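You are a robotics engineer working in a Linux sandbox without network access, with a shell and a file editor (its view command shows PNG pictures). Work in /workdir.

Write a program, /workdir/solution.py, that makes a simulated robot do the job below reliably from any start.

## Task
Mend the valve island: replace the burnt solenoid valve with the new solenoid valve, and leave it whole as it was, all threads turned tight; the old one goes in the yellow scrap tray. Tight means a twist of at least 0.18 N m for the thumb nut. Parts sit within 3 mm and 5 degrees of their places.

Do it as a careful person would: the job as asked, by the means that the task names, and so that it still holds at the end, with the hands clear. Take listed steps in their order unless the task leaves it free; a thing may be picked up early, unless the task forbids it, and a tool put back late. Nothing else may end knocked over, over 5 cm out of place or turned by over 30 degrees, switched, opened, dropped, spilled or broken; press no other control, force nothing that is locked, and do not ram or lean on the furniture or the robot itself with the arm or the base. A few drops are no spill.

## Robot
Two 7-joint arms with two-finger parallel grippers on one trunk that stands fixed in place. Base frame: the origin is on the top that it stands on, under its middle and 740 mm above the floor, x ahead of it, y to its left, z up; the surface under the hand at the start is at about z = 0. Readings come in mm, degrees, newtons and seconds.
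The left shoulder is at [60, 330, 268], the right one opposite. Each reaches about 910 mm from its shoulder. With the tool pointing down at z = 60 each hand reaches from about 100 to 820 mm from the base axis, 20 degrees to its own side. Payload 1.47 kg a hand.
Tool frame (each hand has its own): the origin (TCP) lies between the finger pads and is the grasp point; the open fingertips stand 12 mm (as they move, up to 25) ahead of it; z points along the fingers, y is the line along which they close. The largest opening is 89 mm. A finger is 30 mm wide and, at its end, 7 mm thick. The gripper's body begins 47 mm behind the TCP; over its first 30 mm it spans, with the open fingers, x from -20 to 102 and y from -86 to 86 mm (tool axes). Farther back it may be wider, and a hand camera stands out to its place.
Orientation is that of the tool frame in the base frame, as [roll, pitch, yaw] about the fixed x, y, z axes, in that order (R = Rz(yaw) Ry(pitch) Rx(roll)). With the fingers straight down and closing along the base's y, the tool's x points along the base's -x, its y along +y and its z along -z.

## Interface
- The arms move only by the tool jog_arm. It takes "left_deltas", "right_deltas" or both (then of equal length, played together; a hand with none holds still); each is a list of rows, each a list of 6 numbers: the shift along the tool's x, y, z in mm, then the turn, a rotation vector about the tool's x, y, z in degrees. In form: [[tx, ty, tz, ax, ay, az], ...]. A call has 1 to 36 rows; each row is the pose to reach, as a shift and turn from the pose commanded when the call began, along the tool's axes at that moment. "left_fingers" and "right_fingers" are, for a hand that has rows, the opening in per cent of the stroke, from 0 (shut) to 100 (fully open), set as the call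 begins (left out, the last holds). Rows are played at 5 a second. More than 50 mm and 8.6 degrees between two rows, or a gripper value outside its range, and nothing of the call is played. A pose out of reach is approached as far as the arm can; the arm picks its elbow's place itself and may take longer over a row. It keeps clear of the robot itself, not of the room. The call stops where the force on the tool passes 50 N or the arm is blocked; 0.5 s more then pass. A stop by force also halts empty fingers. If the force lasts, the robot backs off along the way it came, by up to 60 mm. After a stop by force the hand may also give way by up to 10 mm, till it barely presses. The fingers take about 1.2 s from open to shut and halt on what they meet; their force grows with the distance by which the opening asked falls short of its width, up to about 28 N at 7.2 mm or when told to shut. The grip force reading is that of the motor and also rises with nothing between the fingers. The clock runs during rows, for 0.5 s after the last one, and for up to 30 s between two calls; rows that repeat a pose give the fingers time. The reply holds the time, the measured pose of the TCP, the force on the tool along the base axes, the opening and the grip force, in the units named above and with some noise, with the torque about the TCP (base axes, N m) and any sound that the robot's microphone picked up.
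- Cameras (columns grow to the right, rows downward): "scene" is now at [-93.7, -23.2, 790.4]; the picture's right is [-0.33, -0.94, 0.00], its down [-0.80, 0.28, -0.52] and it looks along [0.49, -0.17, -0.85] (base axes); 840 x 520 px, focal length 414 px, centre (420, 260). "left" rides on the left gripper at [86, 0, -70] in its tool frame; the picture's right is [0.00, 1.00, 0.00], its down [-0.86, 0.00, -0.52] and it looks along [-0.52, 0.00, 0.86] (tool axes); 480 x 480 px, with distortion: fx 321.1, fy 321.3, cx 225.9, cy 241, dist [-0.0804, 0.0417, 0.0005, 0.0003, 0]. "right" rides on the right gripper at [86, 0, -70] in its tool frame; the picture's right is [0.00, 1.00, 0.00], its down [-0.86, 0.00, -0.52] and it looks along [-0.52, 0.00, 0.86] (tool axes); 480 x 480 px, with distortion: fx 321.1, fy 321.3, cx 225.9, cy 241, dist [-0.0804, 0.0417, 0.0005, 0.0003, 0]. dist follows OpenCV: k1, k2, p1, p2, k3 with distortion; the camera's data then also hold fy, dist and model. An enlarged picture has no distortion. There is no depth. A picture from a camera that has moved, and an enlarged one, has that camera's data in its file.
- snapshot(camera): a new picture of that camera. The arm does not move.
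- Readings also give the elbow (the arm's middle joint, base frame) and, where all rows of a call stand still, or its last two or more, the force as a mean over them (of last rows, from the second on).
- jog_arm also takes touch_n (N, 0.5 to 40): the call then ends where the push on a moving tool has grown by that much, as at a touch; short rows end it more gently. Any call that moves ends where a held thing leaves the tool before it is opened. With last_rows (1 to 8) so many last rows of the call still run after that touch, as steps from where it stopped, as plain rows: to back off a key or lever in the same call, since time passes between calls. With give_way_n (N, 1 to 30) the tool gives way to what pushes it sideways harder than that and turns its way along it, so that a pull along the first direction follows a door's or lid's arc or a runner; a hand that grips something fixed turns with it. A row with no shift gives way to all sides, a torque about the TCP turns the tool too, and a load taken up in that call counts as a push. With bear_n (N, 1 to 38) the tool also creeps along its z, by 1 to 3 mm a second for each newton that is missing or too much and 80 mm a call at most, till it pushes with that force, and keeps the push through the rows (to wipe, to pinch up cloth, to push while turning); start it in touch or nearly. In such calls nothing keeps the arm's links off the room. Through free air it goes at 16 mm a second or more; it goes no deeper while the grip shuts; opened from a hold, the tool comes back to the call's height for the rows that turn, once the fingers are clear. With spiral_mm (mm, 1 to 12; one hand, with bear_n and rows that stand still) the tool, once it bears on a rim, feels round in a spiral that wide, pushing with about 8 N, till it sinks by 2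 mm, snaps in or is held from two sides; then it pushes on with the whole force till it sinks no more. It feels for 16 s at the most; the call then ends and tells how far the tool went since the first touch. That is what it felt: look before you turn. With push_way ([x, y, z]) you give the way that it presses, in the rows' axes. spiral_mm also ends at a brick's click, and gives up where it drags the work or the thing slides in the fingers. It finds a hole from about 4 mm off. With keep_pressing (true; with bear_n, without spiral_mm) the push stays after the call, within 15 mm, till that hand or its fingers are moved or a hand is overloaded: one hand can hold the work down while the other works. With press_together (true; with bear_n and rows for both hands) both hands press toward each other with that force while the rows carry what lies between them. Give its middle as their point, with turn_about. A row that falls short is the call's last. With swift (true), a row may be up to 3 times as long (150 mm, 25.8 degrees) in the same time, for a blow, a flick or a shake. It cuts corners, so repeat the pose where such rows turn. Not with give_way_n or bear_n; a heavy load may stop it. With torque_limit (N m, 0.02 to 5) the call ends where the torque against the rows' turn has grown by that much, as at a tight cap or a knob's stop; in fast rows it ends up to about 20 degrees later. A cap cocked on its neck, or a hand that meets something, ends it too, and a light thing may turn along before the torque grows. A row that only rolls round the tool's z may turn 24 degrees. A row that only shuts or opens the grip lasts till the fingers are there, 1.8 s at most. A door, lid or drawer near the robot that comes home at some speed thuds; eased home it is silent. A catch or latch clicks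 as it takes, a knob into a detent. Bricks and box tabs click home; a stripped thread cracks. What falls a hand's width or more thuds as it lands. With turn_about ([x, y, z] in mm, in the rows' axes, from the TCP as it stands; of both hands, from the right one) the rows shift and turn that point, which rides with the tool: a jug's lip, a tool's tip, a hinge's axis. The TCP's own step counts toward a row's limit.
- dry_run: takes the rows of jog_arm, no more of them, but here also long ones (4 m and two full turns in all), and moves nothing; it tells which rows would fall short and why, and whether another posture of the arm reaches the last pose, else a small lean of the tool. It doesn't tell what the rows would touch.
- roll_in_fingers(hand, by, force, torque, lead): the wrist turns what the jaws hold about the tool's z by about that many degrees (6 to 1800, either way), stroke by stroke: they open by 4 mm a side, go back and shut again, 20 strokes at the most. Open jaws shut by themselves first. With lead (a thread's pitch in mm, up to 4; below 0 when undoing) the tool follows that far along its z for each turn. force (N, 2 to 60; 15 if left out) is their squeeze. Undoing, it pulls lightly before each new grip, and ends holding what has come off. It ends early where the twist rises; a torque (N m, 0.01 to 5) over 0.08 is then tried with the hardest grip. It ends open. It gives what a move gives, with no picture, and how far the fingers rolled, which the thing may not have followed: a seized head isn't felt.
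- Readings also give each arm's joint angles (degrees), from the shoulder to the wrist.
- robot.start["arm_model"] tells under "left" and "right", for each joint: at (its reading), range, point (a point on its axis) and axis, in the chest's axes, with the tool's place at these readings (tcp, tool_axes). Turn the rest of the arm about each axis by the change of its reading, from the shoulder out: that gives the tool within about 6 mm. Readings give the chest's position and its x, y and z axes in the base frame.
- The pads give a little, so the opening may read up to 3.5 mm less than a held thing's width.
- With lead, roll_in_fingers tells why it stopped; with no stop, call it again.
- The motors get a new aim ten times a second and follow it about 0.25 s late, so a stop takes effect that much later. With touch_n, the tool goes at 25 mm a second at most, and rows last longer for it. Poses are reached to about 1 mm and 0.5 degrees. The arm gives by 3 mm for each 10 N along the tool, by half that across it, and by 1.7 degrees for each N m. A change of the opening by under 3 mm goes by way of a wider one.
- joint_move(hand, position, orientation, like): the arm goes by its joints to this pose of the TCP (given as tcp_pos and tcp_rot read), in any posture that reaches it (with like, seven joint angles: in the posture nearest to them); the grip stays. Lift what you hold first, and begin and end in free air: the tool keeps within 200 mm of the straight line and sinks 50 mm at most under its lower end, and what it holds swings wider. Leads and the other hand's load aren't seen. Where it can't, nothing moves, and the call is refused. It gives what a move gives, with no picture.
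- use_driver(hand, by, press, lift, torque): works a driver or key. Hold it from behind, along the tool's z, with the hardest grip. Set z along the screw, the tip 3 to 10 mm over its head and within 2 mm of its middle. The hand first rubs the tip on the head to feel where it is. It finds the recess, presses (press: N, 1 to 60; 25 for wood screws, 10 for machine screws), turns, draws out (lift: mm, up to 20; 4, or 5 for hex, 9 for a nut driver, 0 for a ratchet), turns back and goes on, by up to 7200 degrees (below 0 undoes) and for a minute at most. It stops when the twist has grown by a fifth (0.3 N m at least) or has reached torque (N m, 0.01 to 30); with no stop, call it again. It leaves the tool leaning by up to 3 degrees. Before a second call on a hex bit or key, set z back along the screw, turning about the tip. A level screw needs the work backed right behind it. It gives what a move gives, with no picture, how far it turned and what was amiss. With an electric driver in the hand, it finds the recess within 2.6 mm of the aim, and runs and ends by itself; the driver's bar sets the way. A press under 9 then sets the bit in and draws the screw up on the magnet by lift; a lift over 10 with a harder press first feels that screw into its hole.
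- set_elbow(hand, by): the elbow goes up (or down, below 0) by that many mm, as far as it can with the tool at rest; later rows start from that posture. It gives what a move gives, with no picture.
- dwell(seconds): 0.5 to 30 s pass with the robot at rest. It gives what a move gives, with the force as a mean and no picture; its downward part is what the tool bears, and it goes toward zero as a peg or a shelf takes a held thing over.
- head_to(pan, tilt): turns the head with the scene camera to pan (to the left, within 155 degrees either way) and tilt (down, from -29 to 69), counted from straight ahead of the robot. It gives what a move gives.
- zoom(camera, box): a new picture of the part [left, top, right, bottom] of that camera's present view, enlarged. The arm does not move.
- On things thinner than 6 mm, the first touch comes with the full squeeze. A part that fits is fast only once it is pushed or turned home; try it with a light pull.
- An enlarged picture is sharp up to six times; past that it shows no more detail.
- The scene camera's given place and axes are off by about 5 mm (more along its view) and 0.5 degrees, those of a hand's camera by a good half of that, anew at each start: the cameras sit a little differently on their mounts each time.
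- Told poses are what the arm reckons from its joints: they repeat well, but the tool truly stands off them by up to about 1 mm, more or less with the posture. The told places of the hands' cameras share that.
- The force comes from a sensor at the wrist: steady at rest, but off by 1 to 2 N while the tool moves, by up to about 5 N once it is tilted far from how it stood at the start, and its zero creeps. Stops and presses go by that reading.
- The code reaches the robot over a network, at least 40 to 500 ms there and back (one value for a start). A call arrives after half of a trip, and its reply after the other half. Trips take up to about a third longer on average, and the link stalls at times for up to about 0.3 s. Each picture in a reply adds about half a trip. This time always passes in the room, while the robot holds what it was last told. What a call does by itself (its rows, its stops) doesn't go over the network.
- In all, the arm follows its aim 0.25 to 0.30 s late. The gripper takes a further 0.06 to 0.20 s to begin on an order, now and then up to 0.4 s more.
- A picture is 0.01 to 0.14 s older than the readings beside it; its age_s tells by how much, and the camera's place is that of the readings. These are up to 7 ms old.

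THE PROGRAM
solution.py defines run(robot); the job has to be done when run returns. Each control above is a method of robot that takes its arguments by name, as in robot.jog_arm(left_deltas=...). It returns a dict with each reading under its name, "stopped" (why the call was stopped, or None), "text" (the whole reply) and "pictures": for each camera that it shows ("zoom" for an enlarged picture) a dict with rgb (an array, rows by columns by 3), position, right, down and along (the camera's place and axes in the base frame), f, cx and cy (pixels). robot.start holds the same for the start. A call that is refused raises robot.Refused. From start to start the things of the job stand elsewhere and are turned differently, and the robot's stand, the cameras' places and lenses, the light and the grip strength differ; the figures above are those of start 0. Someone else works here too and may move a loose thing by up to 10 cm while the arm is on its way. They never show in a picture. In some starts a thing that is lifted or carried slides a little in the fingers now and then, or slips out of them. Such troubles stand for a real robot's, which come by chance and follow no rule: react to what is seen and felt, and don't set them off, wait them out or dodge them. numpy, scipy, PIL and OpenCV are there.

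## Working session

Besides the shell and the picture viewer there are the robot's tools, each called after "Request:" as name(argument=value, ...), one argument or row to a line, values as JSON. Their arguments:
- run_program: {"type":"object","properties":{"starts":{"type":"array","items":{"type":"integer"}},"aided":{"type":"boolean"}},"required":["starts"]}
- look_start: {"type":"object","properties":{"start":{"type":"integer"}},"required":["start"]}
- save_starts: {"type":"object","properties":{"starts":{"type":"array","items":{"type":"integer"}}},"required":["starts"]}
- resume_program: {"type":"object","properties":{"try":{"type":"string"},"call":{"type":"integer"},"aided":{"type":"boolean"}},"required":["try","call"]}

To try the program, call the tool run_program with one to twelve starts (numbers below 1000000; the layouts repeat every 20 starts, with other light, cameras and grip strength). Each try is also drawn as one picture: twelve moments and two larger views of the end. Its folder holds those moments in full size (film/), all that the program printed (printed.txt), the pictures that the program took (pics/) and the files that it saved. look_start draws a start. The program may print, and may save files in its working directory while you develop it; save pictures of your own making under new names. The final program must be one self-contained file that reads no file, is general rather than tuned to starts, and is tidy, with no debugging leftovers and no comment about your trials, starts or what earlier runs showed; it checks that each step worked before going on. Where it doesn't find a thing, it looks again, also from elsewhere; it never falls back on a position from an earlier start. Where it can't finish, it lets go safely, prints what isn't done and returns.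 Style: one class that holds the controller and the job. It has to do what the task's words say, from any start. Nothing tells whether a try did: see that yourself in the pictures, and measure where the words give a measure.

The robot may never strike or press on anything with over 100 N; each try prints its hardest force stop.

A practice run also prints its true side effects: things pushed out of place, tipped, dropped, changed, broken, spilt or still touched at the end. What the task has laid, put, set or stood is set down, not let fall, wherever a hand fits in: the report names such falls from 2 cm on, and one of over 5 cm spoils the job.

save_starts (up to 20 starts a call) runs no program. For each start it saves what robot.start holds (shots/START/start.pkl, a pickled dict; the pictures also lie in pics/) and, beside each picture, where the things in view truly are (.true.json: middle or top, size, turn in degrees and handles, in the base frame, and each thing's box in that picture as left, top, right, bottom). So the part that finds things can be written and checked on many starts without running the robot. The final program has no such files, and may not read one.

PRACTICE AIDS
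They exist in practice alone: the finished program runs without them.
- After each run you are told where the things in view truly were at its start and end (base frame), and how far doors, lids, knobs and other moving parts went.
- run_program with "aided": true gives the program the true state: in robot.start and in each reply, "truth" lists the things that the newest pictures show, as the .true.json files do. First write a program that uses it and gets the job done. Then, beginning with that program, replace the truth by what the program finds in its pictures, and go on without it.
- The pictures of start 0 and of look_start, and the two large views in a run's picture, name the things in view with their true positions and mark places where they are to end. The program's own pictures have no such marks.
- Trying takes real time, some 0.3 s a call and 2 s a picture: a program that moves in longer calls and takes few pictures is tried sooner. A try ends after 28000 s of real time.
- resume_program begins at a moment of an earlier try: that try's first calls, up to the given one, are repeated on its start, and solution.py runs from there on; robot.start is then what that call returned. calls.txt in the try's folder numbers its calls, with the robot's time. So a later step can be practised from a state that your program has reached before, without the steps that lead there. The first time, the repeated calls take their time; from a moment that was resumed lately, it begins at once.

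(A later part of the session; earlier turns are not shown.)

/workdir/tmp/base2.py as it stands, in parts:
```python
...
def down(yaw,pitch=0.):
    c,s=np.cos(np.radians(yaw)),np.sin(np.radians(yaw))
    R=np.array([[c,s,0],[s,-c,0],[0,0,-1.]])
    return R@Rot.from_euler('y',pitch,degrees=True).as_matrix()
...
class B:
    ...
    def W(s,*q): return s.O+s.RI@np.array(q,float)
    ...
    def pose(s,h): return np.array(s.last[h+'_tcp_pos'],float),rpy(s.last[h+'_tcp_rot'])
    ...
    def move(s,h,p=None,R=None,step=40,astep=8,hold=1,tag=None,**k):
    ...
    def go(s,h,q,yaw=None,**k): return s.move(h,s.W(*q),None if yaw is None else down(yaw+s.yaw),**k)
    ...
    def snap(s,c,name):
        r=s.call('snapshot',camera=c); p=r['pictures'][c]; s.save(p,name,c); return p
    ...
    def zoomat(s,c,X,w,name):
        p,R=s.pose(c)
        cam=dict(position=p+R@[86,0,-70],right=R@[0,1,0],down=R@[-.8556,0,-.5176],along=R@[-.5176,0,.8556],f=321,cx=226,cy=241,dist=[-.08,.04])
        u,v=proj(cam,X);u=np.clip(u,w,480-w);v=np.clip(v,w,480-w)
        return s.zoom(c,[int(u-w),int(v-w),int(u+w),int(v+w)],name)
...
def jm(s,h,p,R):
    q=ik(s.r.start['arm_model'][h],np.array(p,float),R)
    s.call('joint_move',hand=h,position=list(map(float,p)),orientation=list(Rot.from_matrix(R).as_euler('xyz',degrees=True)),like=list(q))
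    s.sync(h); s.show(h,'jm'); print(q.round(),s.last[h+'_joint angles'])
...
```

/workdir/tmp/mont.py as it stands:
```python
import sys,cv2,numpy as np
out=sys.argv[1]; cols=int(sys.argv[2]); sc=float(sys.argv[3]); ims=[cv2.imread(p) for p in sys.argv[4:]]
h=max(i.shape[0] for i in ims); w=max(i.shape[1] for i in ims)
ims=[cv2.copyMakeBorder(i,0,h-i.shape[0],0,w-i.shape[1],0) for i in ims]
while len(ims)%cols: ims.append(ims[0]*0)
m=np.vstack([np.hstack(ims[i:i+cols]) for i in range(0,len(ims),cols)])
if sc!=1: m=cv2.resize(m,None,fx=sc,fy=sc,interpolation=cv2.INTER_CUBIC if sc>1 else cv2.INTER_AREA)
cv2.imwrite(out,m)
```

```bash
cd /workdir
cat tmp/base2.py > solution.py; cat >> solution.py <<'E'
def run(robot):
    T={t['name']:t for t in robot.start['truth']}
    bar=T['clamp bar']
    b=B(robot,bar['centre'][:2],bar['yaw'])
    base={'left':np.array([60,330,0.]),'right':np.array([60,-330,0.])}
    h=min(base,key=lambda k:np.linalg.norm(base[k]-b.O)); o='left' if h=='right' else 'right'
    def park(k):
        p,R=b.pose(k); d=(p-base[k])*[1,1,0]; d/=np.linalg.norm(d)
        b.move(k,base[k]+280*d+[0,0,590],step=48,tag='park'); print(b.last[k+'_joint angles'],b.last[k+'_elbow'])
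    park(o); park(h)
    b.snap('scene','scene')
    b.jm(h,b.W(-10,29,260),down(b.yaw+180))
    for i,(a,q,w) in enumerate([(180,(-10,29,200),130),(180,(0,29,135),190),(90,(0,20,190),150),(0,(0,29,135),190),(0,(10,29,200),130)]):
        b.go(h,q,a); b.zoomat(h,b.W(0,29,92),w,f'cal{i}')
    b.go(h,(112,0,150),0); b.zoomat(h,b.W(112,0,75),70,'nut0')
    b.go(h,(0,29,125),0,f=36); b.go(h,(0,29,106.5),touch_n=4); b.move(h,f=0,hold=0,tag='grip'); b.zoomat(h,b.W(0,29,92),200,'brg')
    b.go(h,(0,29,150),step=8,tag='up'); b.zoomat(h,b.W(0,29,135),200,'brh')
    b.go(h,(0,-150,150),0); b.zoomat(h,b.W(0,-150,135),200,'brh2')
    b.go(h,(0,-150,50));b.go(h,(0,-150,36),touch_n=2,step=2); b.move(h,f=45,hold=0)
    b.go(h,(0,-150,130),f=100); b.zoomat(h,b.W(0,-150,28),170,'brt')
    b.go(h,(32,12,140),0);b.zoomat(h,b.W(16,12,74),130,'valves0')
    b.go(h,(0,12,190),90);b.zoomat(h,b.W(0,12,74),150,'valves1')
    b.go(h,(0,0,140),180);b.zoomat(h,b.W(0,0,74),110,'handle')
    b.go(h,(-112,0,150),180); b.zoomat(h,b.W(-112,0,75),70,'nut1')
    pickle.dump(robot.start,open('start.pkl','wb'))
E
```

```text
(no output)
```

Request:
run_program(
  starts=[3,4,7,12,9,21],
  aided=true,
)

```text
start 3: the program ran to its end; ended at 54 s after 37 calls; force stops 0; side effects: none; picture: runs/014_start3/film.png
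truly, at the start (base frame, mm): clamp bar middle [345.0, -108.0, 69.0], turned -45.0 degrees; solenoid valve middle [308.0, -54.0, 50.0], turned -45.0 degrees; solenoid valve middle [331.0, -76.0, 50.0], turned -45.0 degrees; solenoid valve middle [354.0, -99.0, 50.0], turned -45.0 degrees; new solenoid valve middle [266.0, -138.0, 25.0], turned -43.0 degrees; solenoid valve middle [399.0, -144.0, 50.0], turned -45.0 degrees; thumb nut middle [266.0, -28.0, 72.0], turned -45.0 degrees; thumb nut middle [424.0, -187.0, 72.0], turned -45.0 degrees; contact bridge middle [366.0, -87.0, 78.0], turned -45.0 degrees; burnt solenoid valve middle [376.0, -122.0, 50.0], turned -45.0 degrees; yellow scrap tray top [573.0, -304.0, 4.0], turned -45.0 degrees; leaflet middle [593.0, 10.0, 133.0], turned -43.0 degrees; scrap tray middle [573.0, -304.0, 15.0], turned -45.0 degrees; valve holder middle [170.0, 99.0, 8.0], turned -45.0 degrees
truly, at the end (base frame, mm): clamp bar middle [345.0, -108.0, 69.0], turned -45.0 degrees; solenoid valve middle [308.0, -54.0, 50.0], turned -45.0 degrees; solenoid valve middle [331.0, -76.0, 50.0], turned -45.0 degrees; solenoid valve middle [354.0, -99.0, 50.0], turned -45.0 degrees; new solenoid valve middle [266.0, -138.0, 25.0], turned -43.0 degrees; solenoid valve middle [399.0, -144.0, 50.0], turned -45.0 degrees; thumb nut middle [266.0, -28.0, 72.0], turned -45.0 degrees; thumb nut middle [424.0, -187.0, 72.0], turned -45.0 degrees; contact bridge middle [239.0, -212.0, 14.0], turned -45.0 degrees; burnt solenoid valve middle [376.0, -122.0, 50.0], turned -45.0 degrees; yellow scrap tray top [573.0, -304.0, 4.0], turned -45.0 degrees; valve holder middle [170.0, 99.0, 8.0], turned -45.0 degrees; leaflet middle [593.0, 10.0,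 133.0], turned -43.0 degrees; scrap tray middle [573.0, -304.0, 15.0], turned -45.0 degrees
#1 park [-234.6  146.8  590.3] [-179.9    0.2  225. ] F [-0.1  0.1 -0.1] T [-0.04 -0.01  0.  ] op 88.9 0.1 
[23.3, -14.3, 9.1, 66.0, 2.8, 127.8, -146.2] [37.1, 331.0, 565.0]
#2 park [ 208.5 -239.6  589.2] [-179.9    0.  -135. ] F [-0.1 -0.   0.1] T [ 0.01 -0.04 -0.01] op 88.9 0.0 
[-68.0, -17.6, 29.5, 65.9, 11.0, 129.0, 147.3] [67.0, -278.1, 561.1]
#4 jm [-10.3  29.1 259.7] [180.    0.1 180.2] F [-0.   0.1  0.2] T [-0.01  0.01  0.  ] op 88.9 0.1 
[ 40. -17.   0. 129.   0.  68. -95.] [38.0, -16.6, 1.9, 128.8, 0.4, 67.8, -95.6]
#19 grip [  0.2  28.8 107.1] [180.    0.2  -0.2] F [0.1 1.6 0.5] T [-0.02  0.19  0.02] op 20.0 27.7 
#21 up [  0.   28.4 150.7] [179.9   0.2  -0.2] F [ 0.1  0.  -0.8] T [0.01 0.01 0.  ] op 20.0 27.7 heard: pop
#26 None [  -0.5 -149.7   42.5] [179.9   0.2  -0.2] F [0.1 0.1 0.2] T [ 0.01 -0.01  0.01] op 20.0 28.5 stopped in row 6 (right hand): the force on the tool changed by as much as was asked; the commanded pose now lies on the row's line, as far along as the tool got

start 4: the program ran to its end; ended at 50 s after 37 calls; force stops 0; side effects: none; picture: runs/014_start4/film.png
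truly, at the start (base frame, mm): clamp bar middle [345.0, -178.0, 69.0], turned -45.0 degrees; solenoid valve middle [308.0, -124.0, 50.0], turned -45.0 degrees; solenoid valve middle [331.0, -147.0, 50.0], turned -45.0 degrees; solenoid valve middle [354.0, -170.0, 50.0], turned -45.0 degrees; new solenoid valve middle [221.0, 115.0, 25.0], turned -151.0 degrees; solenoid valve middle [399.0, -215.0, 50.0], turned -45.0 degrees; thumb nut middle [266.0, -99.0, 72.0], turned -45.0 degrees; thumb nut middle [424.0, -257.0, 72.0], turned -45.0 degrees; contact bridge middle [366.0, -158.0, 78.0], turned -45.0 degrees; burnt solenoid valve middle [376.0, -192.0, 50.0], turned -45.0 degrees; yellow scrap tray top [573.0, -375.0, 4.0], turned -45.0 degrees; leaflet middle [498.0, 44.0, 133.0], turned -46.0 degrees; scrap tray middle [573.0, -375.0, 15.0], turned -45.0 degrees; valve holder middle [170.0, 28.0, 8.0], turned -45.0 degrees
truly, at the end (base frame, mm): clamp bar middle [345.0, -178.0, 69.0], turned -45.0 degrees; solenoid valve middle [308.0, -124.0, 50.0], turned -45.0 degrees; solenoid valve middle [331.0, -147.0, 50.0], turned -45.0 degrees; solenoid valve middle [354.0, -170.0, 50.0], turned -45.0 degrees; new solenoid valve middle [221.0, 115.0, 25.0], turned -151.0 degrees; solenoid valve middle [399.0, -215.0, 50.0], turned -45.0 degrees; thumb nut middle [266.0, -99.0, 72.0], turned -45.0 degrees; thumb nut middle [424.0, -257.0, 72.0], turned -45.0 degrees; contact bridge middle [240.0, -284.0, 14.0], turned -45.0 degrees; burnt solenoid valve middle [376.0, -192.0, 50.0], turned -45.0 degrees; yellow scrap tray top [573.0, -375.0, 4.0], turned -45.0 degrees; valve holder middle [170.0, 28.0, 8.0], turned -45.0 degrees; leaflet middle [498.0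, 44.0, 133.0], turned -46.0 degrees; scrap tray middle [573.0, -375.0, 15.0], turned -45.0 degrees
#1 park [-281.3  147.9  590.5] [-179.9    0.1 -134.9] F [ 0.2 -0.1 -1. ] T [ 0.01  0.04 -0.01] op 88.8 0.0 
[41.5, -13.8, 3.6, 65.7, 1.1, 127.9, -134.3] [43.1, 339.9, 565.1]
#2 park [  99.6 -107.5  590. ] [179.9   0.1 224.8] F [ 0.2 -0.2  0.3] T [0.02 0.04 0.01] op 88.8 0.1 
[77.6, -24.4, -40.1, 64.5, -21.1, 132.5, -154.3] [75.0, -420.0, 551.1]
#4 jm [ -9.7  29.2 259.6] [-179.9    0.2  180. ] F [ 0.1 -0.2 -0.1] T [0.04 0.02 0.01] op 88.8 0.0 
[  31.  -25.    0.  136.   -0.   69. -104.] [31.3, -24.8, -0.2, 135.6, -0.3, 69.1, -103.7]
#19 grip [ -0.8  29.3 107. ] [-179.8    0.3   -0.1] F [0.1 0.9 0.2] T [-0.01  0.07  0.05] op 19.9 27.6 
#21 up [ -0.4  29.1 150.4] [-179.9    0.3   -0.1] F [ 0.1 -0.2 -0.6] T [0.04 0.01 0.  ] op 19.9 27.8 heard: pop
#26 None [  -0.5 -149.4   41.8] [-179.9    0.4   -0.1] F [-0.1  0.2 -0.1] T [ 0.01 -0.02  0.02] op 19.9 28.4 stopped in row 6 (right hand): the force on the tool changed by as much as was asked; the commanded pose now lies on the row's line, as far along as the tool got

start 7: the program ran to its end; ended at 51 s after 37 calls; force stops 0; side effects: none; picture: runs/014_start7/film.png
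truly, at the start (base frame, mm): clamp bar middle [368.0, -220.0, 69.0], turned -90.0 degrees; solenoid valve middle [380.0, -156.0, 50.0], turned -90.0 degrees; solenoid valve middle [380.0, -188.0, 50.0], turned -90.0 degrees; solenoid valve middle [380.0, -220.0, 50.0], turned -90.0 degrees; new solenoid valve middle [277.0, -83.0, 25.0], turned -32.0 degrees; solenoid valve middle [380.0, -284.0, 50.0], turned -90.0 degrees; thumb nut middle [368.0, -108.0, 72.0], turned -90.0 degrees; thumb nut middle [368.0, -332.0, 72.0], turned -90.0 degrees; contact bridge middle [397.0, -220.0, 78.0], turned -90.0 degrees; burnt solenoid valve middle [380.0, -252.0, 50.0], turned -90.0 degrees; yellow scrap tray top [390.0, -520.0, 4.0], turned -90.0 degrees; valve holder middle [390.0, 50.0, 8.0], turned -90.0 degrees; leaflet middle [629.0, -117.0, 133.0], turned -98.0 degrees; scrap tray middle [390.0, -520.0, 15.0], turned -90.0 degrees
truly, at the end (base frame, mm): clamp bar middle [368.0, -220.0, 69.0], turned -90.0 degrees; solenoid valve middle [380.0, -156.0, 50.0], turned -90.0 degrees; solenoid valve middle [380.0, -188.0, 50.0], turned -90.0 degrees; solenoid valve middle [380.0, -220.0, 50.0], turned -90.0 degrees; new solenoid valve middle [277.0, -83.0, 25.0], turned -32.0 degrees; solenoid valve middle [380.0, -284.0, 50.0], turned -90.0 degrees; thumb nut middle [368.0, -108.0, 72.0], turned -90.0 degrees; thumb nut middle [368.0, -332.0, 72.0], turned -90.0 degrees; contact bridge middle [217.0, -221.0, 14.0], turned -90.0 degrees; burnt solenoid valve middle [380.0, -252.0, 50.0], turned -90.0 degrees; yellow scrap tray top [390.0, -520.0, 4.0], turned -90.0 degrees; valve holder middle [390.0, 50.0, 8.0], turned -90.0 degrees; leaflet middle [629.0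, -117.0, 133.0], turned -98.0 degrees; scrap tray middle [390.0, -520.0, 15.0], turned -90.0 degrees
#1 park [-336.4 -127.3  589.3] [-179.9    0.1  269.9] F [ 0.1  0.2 -0.1] T [-0.02  0.01  0.01] op 88.9 0.0 
[43.1, -14.1, 4.4, 66.2, 1.4, 127.7, -131.9] [42.0, 340.9, 565.0]
#2 park [197.1 -41.6 590. ] [-179.9    0.2  270. ] F [-0.2 -0.1  0. ] T [ 0.02 -0.01  0.  ] op 88.9 0.0 
[-68.0, -17.7, 30.5, 65.5, 11.5, 129.1, 148.6] [67.1, -276.8, 561.0]
#4 jm [-10.   29.3 259.6] [179.8  -0.1 179.9] F [0.  0.  0.4] T [0.   0.01 0.  ] op 88.9 0.1 
[ 20. -23.   0. 134.  -0.  69. -70.] [18.8, -23.0, 0.7, 134.3, 0.3, 68.5, -70.6]
#19 grip [ -0.3  28.8 107.3] [-180.    -0.1    0.2] F [-1.7  4.7  0.7] T [ 0.19 -0.46 -0.17] op 20.2 28.0 
#21 up [  0.6  28.7 150.3] [179.8  -0.1   0.2] F [ 0.3 -0.3 -0.5] T [ 0.05  0.05 -0.01] op 20.2 27.5 heard: pop
#26 None [   0.5 -150.9   45.6] [179.8   0.    0.2] F [0.4 0.1 0.1] T [-0.03  0.1   0.  ] op 20.2 27.6 stopped in row 5 (right hand): the force on the tool changed by as much as was asked; the commanded pose now lies on the row's line, as far along as the tool got

start 12: the program ran to its end; ended at 45 s after 37 calls; force stops 0; side effects: none; picture: runs/014_start12/film.png
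truly, at the start (base frame, mm): clamp bar middle [317.0, 150.0, 69.0], turned -135.0 degrees; solenoid valve middle [370.0, 187.0, 50.0], turned -135.0 degrees; solenoid valve middle [348.0, 164.0, 50.0], turned -135.0 degrees; solenoid valve middle [325.0, 142.0, 50.0], turned -135.0 degrees; new solenoid valve middle [420.0, 329.0, 25.0], turned -49.0 degrees; solenoid valve middle [280.0, 96.0, 50.0], turned -135.0 degrees; thumb nut middle [396.0, 229.0, 72.0], turned -135.0 degrees; thumb nut middle [238.0, 71.0, 72.0], turned -135.0 degrees; contact bridge middle [337.0, 130.0, 78.0], turned -135.0 degrees; burnt solenoid valve middle [303.0, 119.0, 50.0], turned -135.0 degrees; yellow scrap tray top [120.0, -78.0, 4.0], turned -135.0 degrees; leaflet middle [564.0, 69.0, 133.0], turned -123.0 degrees; valve holder middle [523.0, 325.0, 8.0], turned -135.0 degrees; scrap tray middle [120.0, -78.0, 15.0], turned -135.0 degrees
truly, at the end (base frame, mm): clamp bar middle [317.0, 150.0, 69.0], turned -135.0 degrees; solenoid valve middle [370.0, 187.0, 50.0], turned -135.0 degrees; solenoid valve middle [348.0, 164.0, 50.0], turned -135.0 degrees; solenoid valve middle [325.0, 142.0, 50.0], turned -135.0 degrees; new solenoid valve middle [420.0, 329.0, 25.0], turned -49.0 degrees; solenoid valve middle [280.0, 96.0, 50.0], turned -135.0 degrees; thumb nut middle [396.0, 229.0, 72.0], turned -135.0 degrees; thumb nut middle [238.0, 71.0, 72.0], turned -135.0 degrees; contact bridge middle [213.0, 255.0, 14.0], turned -135.0 degrees; burnt solenoid valve middle [303.0, 119.0, 50.0], turned -135.0 degrees; yellow scrap tray top [120.0, -78.0, 4.0], turned -135.0 degrees; valve holder middle [523.0, 325.0, 8.0], turned -135.0 degrees; leaflet middle [564.0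, 69.0, 133.0], turned -123.0 degrees; scrap tray middle [120.0, -78.0, 15.0], turned -135.0 degrees
#1 park [241.9 145.9 589.8] [179.9   0.1 -44.9] F [ 0.1 -0.1  0. ] T [ 0.01 -0.    0.  ] op 88.7 0.0 
[40.0, -14.1, 4.9, 66.1, 1.5, 127.8, -134.4] [41.0, -339.9, 564.8]
#2 park [-173.6 -146.3  590.5] [180.    0.1 -44.9] F [ 0.3 -0.3  0.2] T [0.06 0.06 0.01] op 88.7 0.1 
[-38.1, -14.9, 18.6, 65.6, 6.0, 128.3, 163.7] [49.0, 300.0, 564.0]
#4 jm [ -9.5  28.6 259.8] [-179.9    0.1  179.9] F [ 0.1 -0.3 -0.1] T [0.03 0.03 0.  ] op 88.7 0.0 
[ 34. -26.   0. 136.   0.  69.  79.] [34.5, -25.7, -0.3, 136.3, 0.0, 69.5, 79.2]
#19 grip [ -0.6  28.8 106.4] [-180.     0.2    0. ] F [ 0.3 -2.5  0.6] T [-0.01  0.02  0.  ] op 20.1 28.3 
#21 up [ -0.8  29.8 149.9] [-179.9    0.2    0. ] F [ 0.4  0.1 -0.7] T [-0.02  0.08  0.  ] op 20.1 27.8 heard: pop

start 9: the program ran to its end; ended at 46 s after 37 calls; force stops 0; side effects: none; picture: runs/014_start9/film.png
truly, at the start (base frame, mm): clamp bar middle [274.0, -108.0, 69.0], turned -45.0 degrees; solenoid valve middle [238.0, -54.0, 50.0], turned -45.0 degrees; solenoid valve middle [260.0, -76.0, 50.0], turned -45.0 degrees; solenoid valve middle [283.0, -99.0, 50.0], turned -45.0 degrees; new solenoid valve middle [35.0, 177.0, 25.0], turned 70.0 degrees; solenoid valve middle [328.0, -144.0, 50.0], turned -45.0 degrees; thumb nut middle [195.0, -28.0, 72.0], turned -45.0 degrees; thumb nut middle [354.0, -187.0, 72.0], turned -45.0 degrees; contact bridge middle [295.0, -87.0, 78.0], turned -45.0 degrees; burnt solenoid valve middle [305.0, -122.0, 50.0], turned -45.0 degrees; yellow scrap tray top [502.0, -304.0, 4.0], turned -45.0 degrees; leaflet middle [468.0, 69.0, 133.0], turned -41.0 degrees; scrap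 tray middle [502.0, -304.0, 15.0], turned -45.0 degrees
truly, at the end (base frame, mm): clamp bar middle [274.0, -108.0, 69.0], turned -45.0 degrees; solenoid valve middle [238.0, -54.0, 50.0], turned -45.0 degrees; solenoid valve middle [260.0, -76.0, 50.0], turned -45.0 degrees; solenoid valve middle [283.0, -99.0, 50.0], turned -45.0 degrees; new solenoid valve middle [35.0, 177.0, 25.0], turned 70.0 degrees; solenoid valve middle [328.0, -144.0, 50.0], turned -45.0 degrees; thumb nut middle [195.0, -28.0, 72.0], turned -45.0 degrees; thumb nut middle [354.0, -187.0, 72.0], turned -45.0 degrees; contact bridge middle [182.0, -199.0, 10.0], turned -43.0 degrees; burnt solenoid valve middle [305.0, -122.0, 50.0], turned -45.0 degrees; yellow scrap tray top [502.0, -304.0, 4.0], turned -45.0 degrees; valve holder middle [99.0, 99.0, 8.0], turned -45.0 degrees; leaflet middle [468.0, 69.0, 133.0], turned -41.0 degrees; scrap tray middle [502.0, -304.0, 15.0], turned -45.0 degrees
#1 park [-194.7  242.8  590.2] [-179.9    0.1 -135. ] F [-0.1 -0.4 -0.4] T [ 0.04 -0.01 -0.01] op 89.0 0.1 
[8.5, -14.4, 12.4, 65.9, 3.9, 128.0, -157.1] [35.0, 322.0, 565.1]
#2 park [ 254.  -180.   590.1] [-179.9    0.1 -135. ] F [ 0.1 -0.1  0.2] T [ 0.03  0.01 -0.02] op 89.0 0.0 
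[-63.3, -17.0, 28.2, 65.6, 10.3, 129.0, 150.4] [63.0, -282.1, 561.8]
#4 jm [-10.3  29.1 259.6] [180.    0.1 179.9] F [ 0.3 -0.1  0.3] T [ 0.04  0.05 -0.01] op 89.0 0.1 
[ 48. -27.   0. 137.   0.  70. -87.] [46.6, -27.1, 1.0, 137.4, 0.4, 69.7, -87.6]
#19 grip [ -0.2  29.5 107. ] [-179.9    0.1    0. ] F [ 0.4  1.6 -0.1] T [0.03 0.1  0.02] op 19.8 27.6 
#21 up [ -0.1  28.6 150.9] [-180.     0.1    0. ] F [ 0.  -0.3 -1. ] T [ 0.05  0.01 -0.01] op 19.8 28.0 heard: pop

start 21: the program ran to its end; ended at 47 s after 37 calls; force stops 0; side effects: none; picture: runs/014_start21/film.png
truly, at the start (base frame, mm): clamp bar middle [345.0, -178.0, 69.0], turned -45.0 degrees; solenoid valve middle [308.0, -125.0, 50.0], turned -45.0 degrees; solenoid valve middle [331.0, -147.0, 50.0], turned -45.0 degrees; solenoid valve middle [354.0, -170.0, 50.0], turned -45.0 degrees; new solenoid valve middle [267.0, 17.0, 25.0], turned -132.0 degrees; solenoid valve middle [399.0, -215.0, 50.0], turned -45.0 degrees; thumb nut middle [266.0, -99.0, 72.0], turned -45.0 degrees; thumb nut middle [424.0, -257.0, 72.0], turned -45.0 degrees; contact bridge middle [366.0, -158.0, 78.0], turned -45.0 degrees; burnt solenoid valve middle [376.0, -192.0, 50.0], turned -45.0 degrees; yellow scrap tray top [573.0, -375.0, 4.0], turned -45.0 degrees; leaflet middle [488.0, 59.0, 133.0], turned -40.0 degrees; scrap tray middle [573.0, -375.0, 15.0], turned -45.0 degrees; valve holder middle [170.0, 28.0, 8.0], turned -45.0 degrees
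truly, at the end (base frame, mm): clamp bar middle [345.0, -178.0, 69.0], turned -45.0 degrees; solenoid valve middle [308.0, -125.0, 50.0], turned -45.0 degrees; solenoid valve middle [331.0, -147.0, 50.0], turned -45.0 degrees; solenoid valve middle [354.0, -170.0, 50.0], turned -45.0 degrees; new solenoid valve middle [267.0, 17.0, 25.0], turned -132.0 degrees; solenoid valve middle [399.0, -215.0, 50.0], turned -45.0 degrees; thumb nut middle [266.0, -99.0, 72.0], turned -45.0 degrees; thumb nut middle [424.0, -257.0, 72.0], turned -45.0 degrees; contact bridge middle [240.0, -285.0, 14.0], turned -45.0 degrees; burnt solenoid valve middle [376.0, -192.0, 50.0], turned -45.0 degrees; yellow scrap tray top [573.0, -375.0, 4.0], turned -45.0 degrees; valve holder middle [170.0, 28.0, 8.0], turned -45.0 degrees; leaflet middle [488.0, 59.0, 133.0], turned -40.0 degrees; scrap tray middle [573.0, -375.0, 15.0], turned -45.0 degrees
#1 park [-281.4  146.5  590.4] [-179.9    0.2  225. ] F [-0.2 -0.1  0.1] T [ 0.01 -0.02  0.01] op 88.8 0.0 
[40.2, -13.9, 4.7, 65.9, 1.4, 127.8, -134.3] [41.9, 340.0, 565.1]
#2 park [ 159.9 -190.7  589.9] [-179.9    0.1  225. ] F [-0.1  0.2  0. ] T [-0.04 -0.01 -0.01] op 88.8 0.0 
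[-74.2, -18.5, 32.5, 65.4, 12.8, 129.5, 145.3] [73.0, -272.9, 560.0]
#4 jm [-10.2  28.4 259.7] [180.    0.  179.9] F [-0.1 -0.1  0.1] T [ 0.01 -0.02 -0.01] op 88.8 0.1 
[  31.  -25.    0.  136.   -0.   69. -104.] [30.0, -24.9, 0.9, 135.7, 0.4, 69.2, -104.2]
#19 grip [ -0.   29.  106.8] [179.9   0.    0.2] F [ 0.1 -0.8  0.2] T [-0.03 -0.04 -0.05] op 20.0 27.4 
#21 up [  0.7  29.4 150.4] [179.9   0.    0.3] F [-0.1 -0.  -0.8] T [ 0.01 -0.02 -0.01] op 20.0 28.0 heard: pop
#26 None [   1.1 -149.5   42.3] [179.9   0.    0.3] F [0.2 0.4 0.3] T [-0.    0.04 -0.02] op 20.0 28.1 stopped in row 6 (right hand): the force on the tool changed by as much as was asked; the commanded pose now lies on the row's line, as far along as the tool got
```

```bash
cd /workdir; cat > tmp/lg.py <<'E'
import sys,re
t=open(f'runs/{sys.argv[1]}/log.txt').read(); h=sys.argv[2]; a,b=int(sys.argv[3]),int(sys.argv[4])
for blk in re.split(r'^#',t,flags=re.M)[1:]:
    n=int(blk.split()[0])
    if a<=n<=b:
        L=blk.split('\n')
        g=lambda k:next((l.split(': ',1)[1] for l in L if l.startswith(k)),'')
        ex=' | '.join(l for l in L[1:] if l and not l.startswith(('left_','right_','clock','chest','head')) and 'allow a turn' not in l)
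        if 'zoom' in L[0] or 'snapshot' in L[0]: continue
        print(L[0][:70],'t',g('clock'),g(h+'_tcp_pos'),'F',g(h+'_ft_force'),'op',g(h+'_opening'),g(h+'_grip_force'),ex[:200])
E
python3 tmp/lg.py 014_start9 right 21 28; echo; python3 tmp/lg.py 014_start12 left 21 28; echo;  python3 tmp/lg.py 014_start7 right 21 28; cd runs; python3 ../tmp/mont.py ../tmp/a.png 4 0.75 014_start{9,12,7}/{brg,brh,brh2,brt}.png
```

```text
21 jog_arm {} t 28.4 [294.2, -87.7, 150.9] F [-0.2, -0.2, -1.0] op 19.8 28.0 heard: pop
23 jog_arm {} t 30.2 [167.8, -214.5, 150.1] F [-0.2, 0.0, -0.8] op 19.8 27.8 
25 jog_arm {} t 32.4 [168.5, -212.9, 70.7] F [0.0, 0.2, -1.0] op 19.8 28.0 right hand out of reach, approached as far as the arm can: row 3 (row 3: joint 2, 4 at its end (1 is at the shoulder); short by 20.0 mm and 0.0 degrees)
26 jog_arm {'touch_n': 2} t 33.9 [169.6, -212.7, 63.6] F [0.1, 0.0, -1.0] op 19.8 27.8 right hand out of reach, approached as far as the arm can: row 5 (row 5: joint 2, 4 at its end (1 is at the shoulder); short by 3.0 mm and 0.0 degrees)
27 jog_arm {'right_fingers': 45} t 35.1 [169.6, -212.7, 63.6] F [0.1, 0.2, -0.4] op 40.0 0.0 
28 jog_arm {'right_fingers': 100} t 36.3 [168.6, -213.6, 130.2] F [-0.2, -0.3, -0.3] op 89.0 0.1 

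21 jog_arm {} t 25.4 [338.7, 129.5, 149.9] F [-0.2, -0.4, -0.7] op 20.1 27.8 heard: pop
23 jog_arm {} t 27.3 [211.6, 256.1, 149.5] F [-0.3, 0.0, -0.2] op 20.1 27.8 
25 jog_arm {} t 30.4 [212.4, 255.8, 50.1] F [0.0, -0.1, -0.3] op 20.1 27.7 
26 jog_arm {'touch_n': 2} t 32.1 [213.5, 255.8, 49.9] F [-0.5, 0.1, -0.2] op 20.1 27.5 left hand out of reach, approached as far as the arm can: row 2 (row 2: joint 2, 4 at its end (1 is at the shoulder); short by 4.0 mm and 0.0 degrees)
27 jog_arm {'left_fingers': 45} t 33.5 [213.5, 255.8, 49.8] F [-0.5, 0.0, 0.1] op 40.0 0.1 
28 jog_arm {'left_fingers': 100} t 34.9 [210.8, 254.9, 130.3] F [-0.4, -0.4, 0.2] op 88.7 0.1 

21 jog_arm {} t 30.6 [396.7, -220.6, 150.3] F [-0.3, -0.3, -0.5] op 20.2 27.5 heard: pop
23 jog_arm {} t 32.8 [217.4, -221.0, 150.5] F [-0.2, -0.2, -0.5] op 20.2 27.9 
25 jog_arm {} t 35.3 [216.6, -220.6, 51.3] F [-0.3, -0.4, -0.4] op 20.2 27.9 
26 jog_arm {'touch_n': 2} t 37.2 [217.1, -220.5, 45.6] F [0.1, -0.4, 0.1] op 20.2 27.6 stopped in row 5 (right hand): the force on the tool changed by as much as was asked; the commanded pose now lies on the row's line, as far along as the tool got
27 jog_arm {'right_fingers': 45} t 38.5 [217.1, -220.5, 45.5] F [0.2, 0.0, 0.2] op 40.0 0.0 
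28 jog_arm {'right_fingers': 100} t 40.0 [217.8, -219.9, 130.0] F [0.3, -0.5, -0.3] op 88.9 0.1 
```

View /workdir/tmp/a.png

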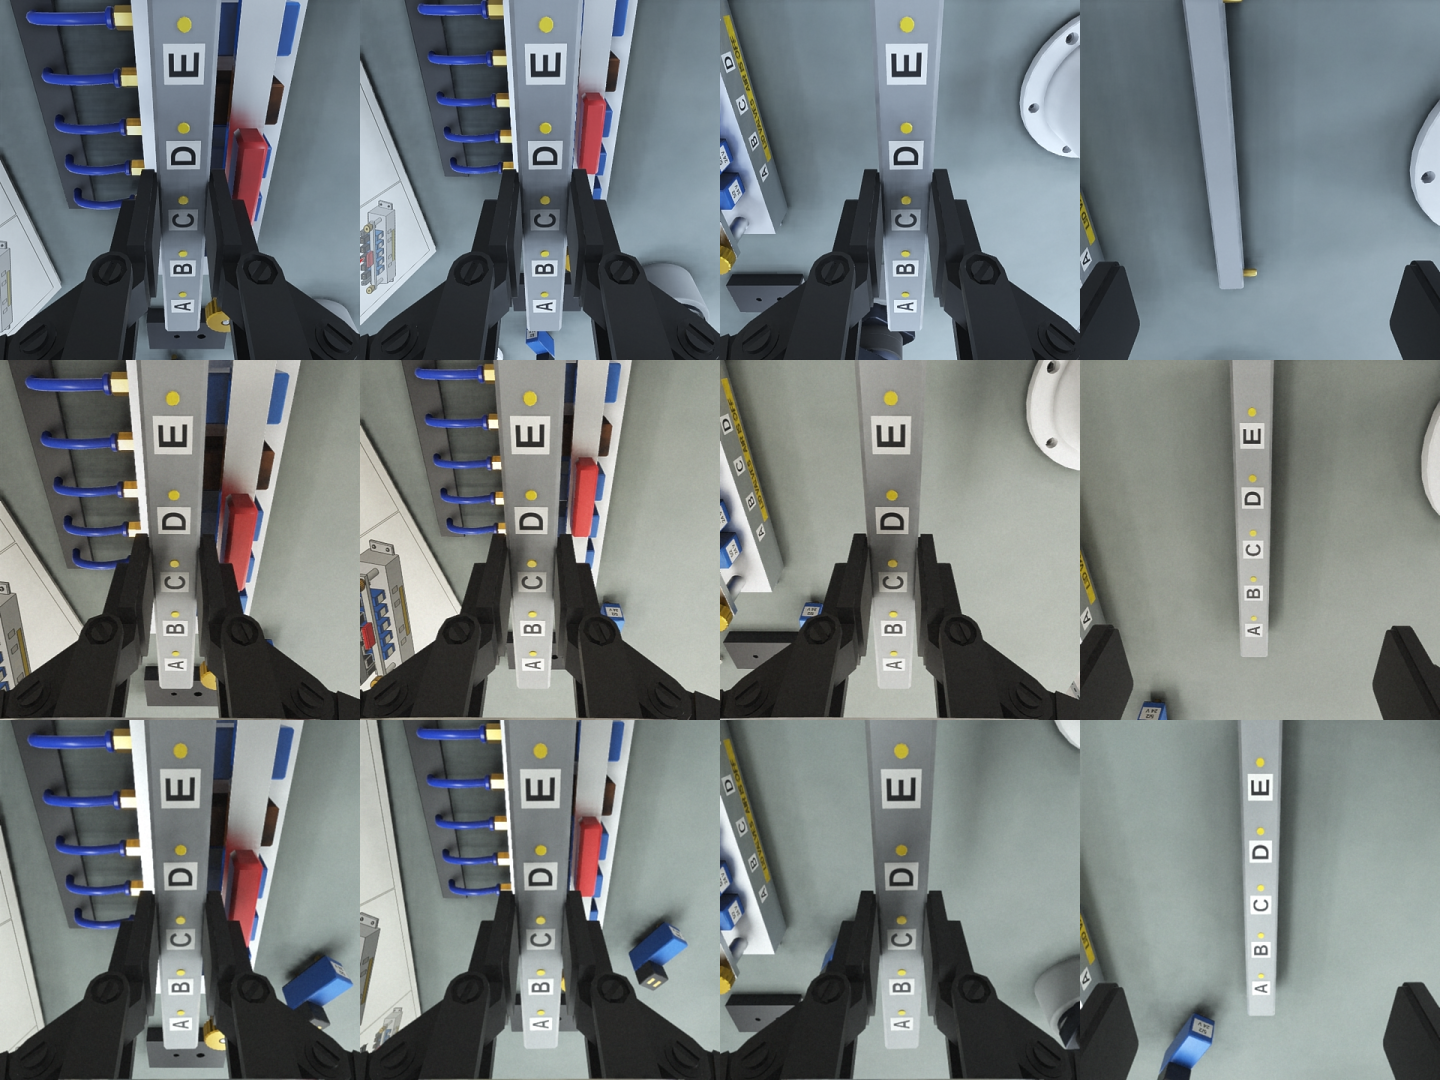

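```bash
cd /workdir
cat > tmp/f1.py <<'E'
import pickle,numpy as np,cv2
rows=[]
for s in (3,4,12,9):
    row=[]
    for n in ('valves0','nut0','handle'):
        p=pickle.load(open(f'runs/014_start{s}/{n}.pkl','rb'))
        a=cv2.GaussianBlur(p['rgb'].astype(np.float32),(0,0),1.0)
        g=np.median((a/(a.mean(2,keepdims=True)+1)).reshape(-1,3),0); a=a/g
        R,G,B=a[...,0],a[...,1],a[...,2]; m=a.max(2)+20
        y=(np.minimum(R,G)-B)/m; r=(R-np.maximum(G,B))/m; b=(B-R)/m
        f=np.dstack([np.clip(b,0,1),np.clip(y*1.5,0,1),np.clip(r,0,1)])*255
        row+= [p['rgb'][:,:,::-1],f.astype(np.uint8)]
    rows.append(np.hstack(row))
cv2.imwrite('tmp/a.png',cv2.resize(np.vstack(rows),None,fx=.55,fy=.55,interpolation=cv2.INTER_AREA))
E
python3 tmp/f1.py
```

```text
(no output)
```

View /workdir/tmp/a.png

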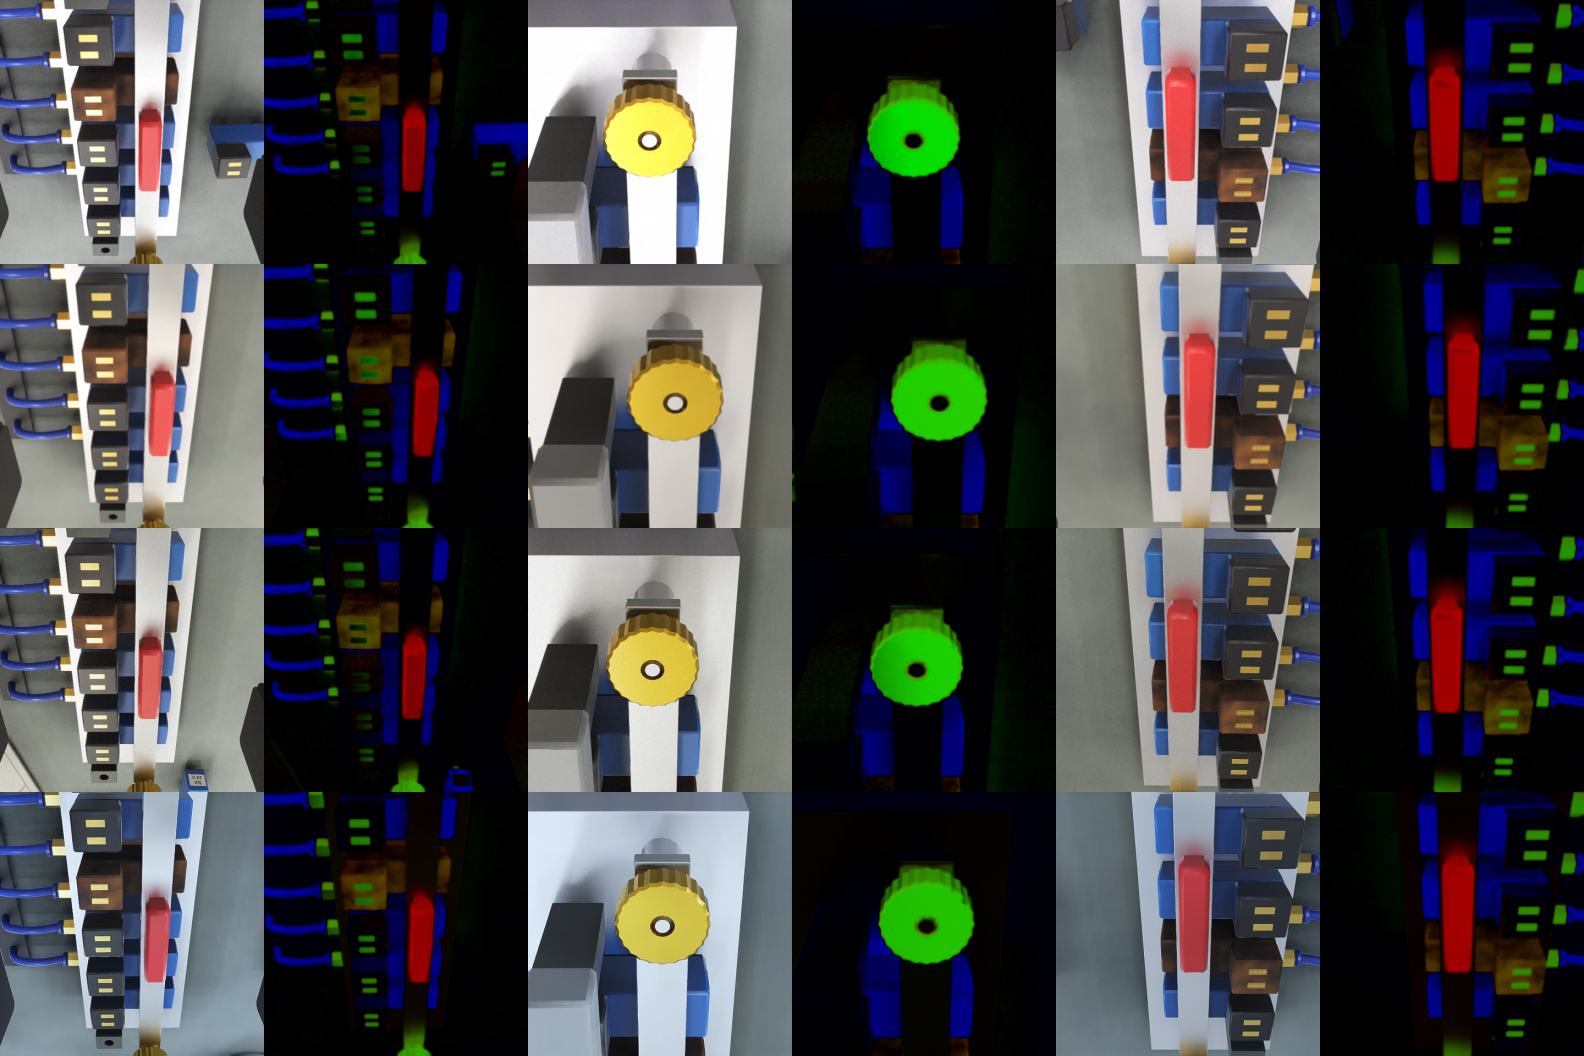

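```bash
cd /workdir; cat > tmp/cal0.py <<'E'
import pickle,numpy as np,cv2
from scipy.optimize import least_squares
from scipy.spatial.transform import Rotation as Rot
np.set_printoptions(precision=2,suppress=True)
def T(R,p):
    M=np.eye(4);M[:3,:3]=R;M[:3,3]=p;return M
def tw(x): return T(Rot.from_rotvec(x[3:],degrees=True).as_matrix(),x[:3])
def cam(p):
    U,_,V=np.linalg.svd(np.array([p['right'],p['down'],p['along']]).T); return T(U@V,p['position'])
def pr(p,C,X):
    d=(X-C[:3,3])@C[:3,:3]; return np.array([p['cx'],p['cy']])+p['f']*d[...,:2]/d[...,2:]
def yellow(p):
    a=cv2.GaussianBlur(p['rgb'].astype(np.float32),(0,0),1.0)
    g=np.median((a/(a.mean(2,keepdims=True)+1)).reshape(-1,3),0); a=a/g
    return (np.minimum(a[...,0],a[...,1])-a[...,2])/(a.max(2)+20)
out={}
for s in (3,4,7,12,9,21):
    P=[pickle.load(open(f'runs/014_start{s}/cal{i}.pkl','rb')) for i in range(5)]
    bar=[t for t in P[0]['truth'] if t['name']=='clamp bar'][0]
    I0=T(Rot.from_euler('z',bar['yaw'],degrees=True).as_matrix(),bar['centre'][:2]+[0])
    D=np.array([[x+8,29,92.] for x in (-64,-32,0,32,64)])
    obs=[]
    for p in P:
        y=yellow(p); n,lab,st,ce=cv2.connectedComponentsWithStats((y>.2).astype(np.uint8))
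        uv=pr(p,cam(p),D@I0[:3,:3].T+I0[:3,3])
        for k,q in enumerate(uv):
            d=np.linalg.norm(ce-q,axis=1); d[st[:,4]<15]=999; j=d.argmin()
            if d[j]<25 and st[j,0]>0 and st[j,1]>0 and st[j,1]+st[j,3]<480: obs.append((p,k,ce[j]))
    def res(x):
        I=I0@tw(np.r_[x[6:8],x[9],0,0,x[8]]); W=D@I[:3,:3].T+I[:3,3]
        return np.r_[np.concatenate([(pr(p,cam(p)@tw(x[:6]),W[k])-c)/p['f']*np.linalg.norm(W[k]-p['position'])/.15 for p,k,c in obs]),x[:3]/3,x[3:6]/.3,x[9]/.5]
    r=least_squares(res,np.zeros(10)); print(s,len(obs),r.x,'rms mm',(np.sqrt((r.fun[:-7]**2).mean())*.15).round(3))
    out[s]=(tw(r.x[:6]),I0@tw(np.r_[r.x[6:8],r.x[9],0,0,r.x[8]]))
pickle.dump(out,open('tmp/cal.pkl','wb'))
def rect(s,n,z,x0,x1,y0,y1,k):
    p=pickle.load(open(f'runs/014_start{s}/{n}.pkl','rb')); d,I=out[s]
    xs,ys=np.meshgrid(np.arange(x0,x1,1/k),np.arange(y1,y0,-1/k)); X=np.dstack([xs,ys,xs*0+z])@I[:3,:3].T+I[:3,3]
    uv=pr(p,cam(p)@d,X).astype(np.float32); im=cv2.remap(p['rgb'][:,:,::-1],uv[...,0],uv[...,1],cv2.INTER_CUBIC)
    for x in range(int(np.ceil(x0/10))*10,x1,10): u=int((x-x0)*k);im[:8,u]=(0,0,255);im[::6,u]=(0,0,255);cv2.putText(im,str(x),(u+2,20),0,.4,(0,255,0))
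    for y in range(int(np.ceil(y0/10))*10,y1,10): v=min(int((y1-y)*k),len(im)-1);im[v,::6]=(0,0,255);cv2.putText(im,str(y),(2,v-2),0,.4,(0,255,0))
    return im
if __name__=='__main__':
    a=rect(21,'cal4',92,-105,105,12,46,7); b=rect(21,'valves1',74,-105,105,10,50,7); c=rect(21,'handle',80,-105,105,-15,15,7); d=np.hstack([rect(21,'nut1',79,-135,-90,-18,18,7),rect(21,'nut0',79,90,135,-18,18,7),rect(21,'valves1',58,-60,60,-22,14,7)])
    cv2.imwrite('tmp/a.png',np.vstack([a,b,c,d]))
E
python3 tmp/cal0.py
```

```text
3 25 [ 2.62  1.07  0.79  0.15  0.23  0.24 -1.6   0.46 -0.11  0.  ] rms mm 0.084
4 25 [-3.08 -0.26  5.05  0.08 -0.22  0.12 -0.17  0.34 -0.33  0.1 ] rms mm 0.104
7 25 [ 0.43  1.48  2.02  0.05  0.01  0.38 -1.26  0.69 -0.26  0.03] rms mm 0.067
12 25 [ 3.16  0.16 -1.58 -0.07 -0.15  0.35 -0.45 -0.66 -0.61 -0.01] rms mm 0.09
9 25 [-1.27  2.72  4.69  0.26 -0.04  0.1  -0.56  0.36  0.07  0.08] rms mm 0.062
21 25 [-0.22 -0.1   0.25 -0.09 -0.73  0.41 -1.67 -0.59 -0.63  0.04] rms mm 0.093
```

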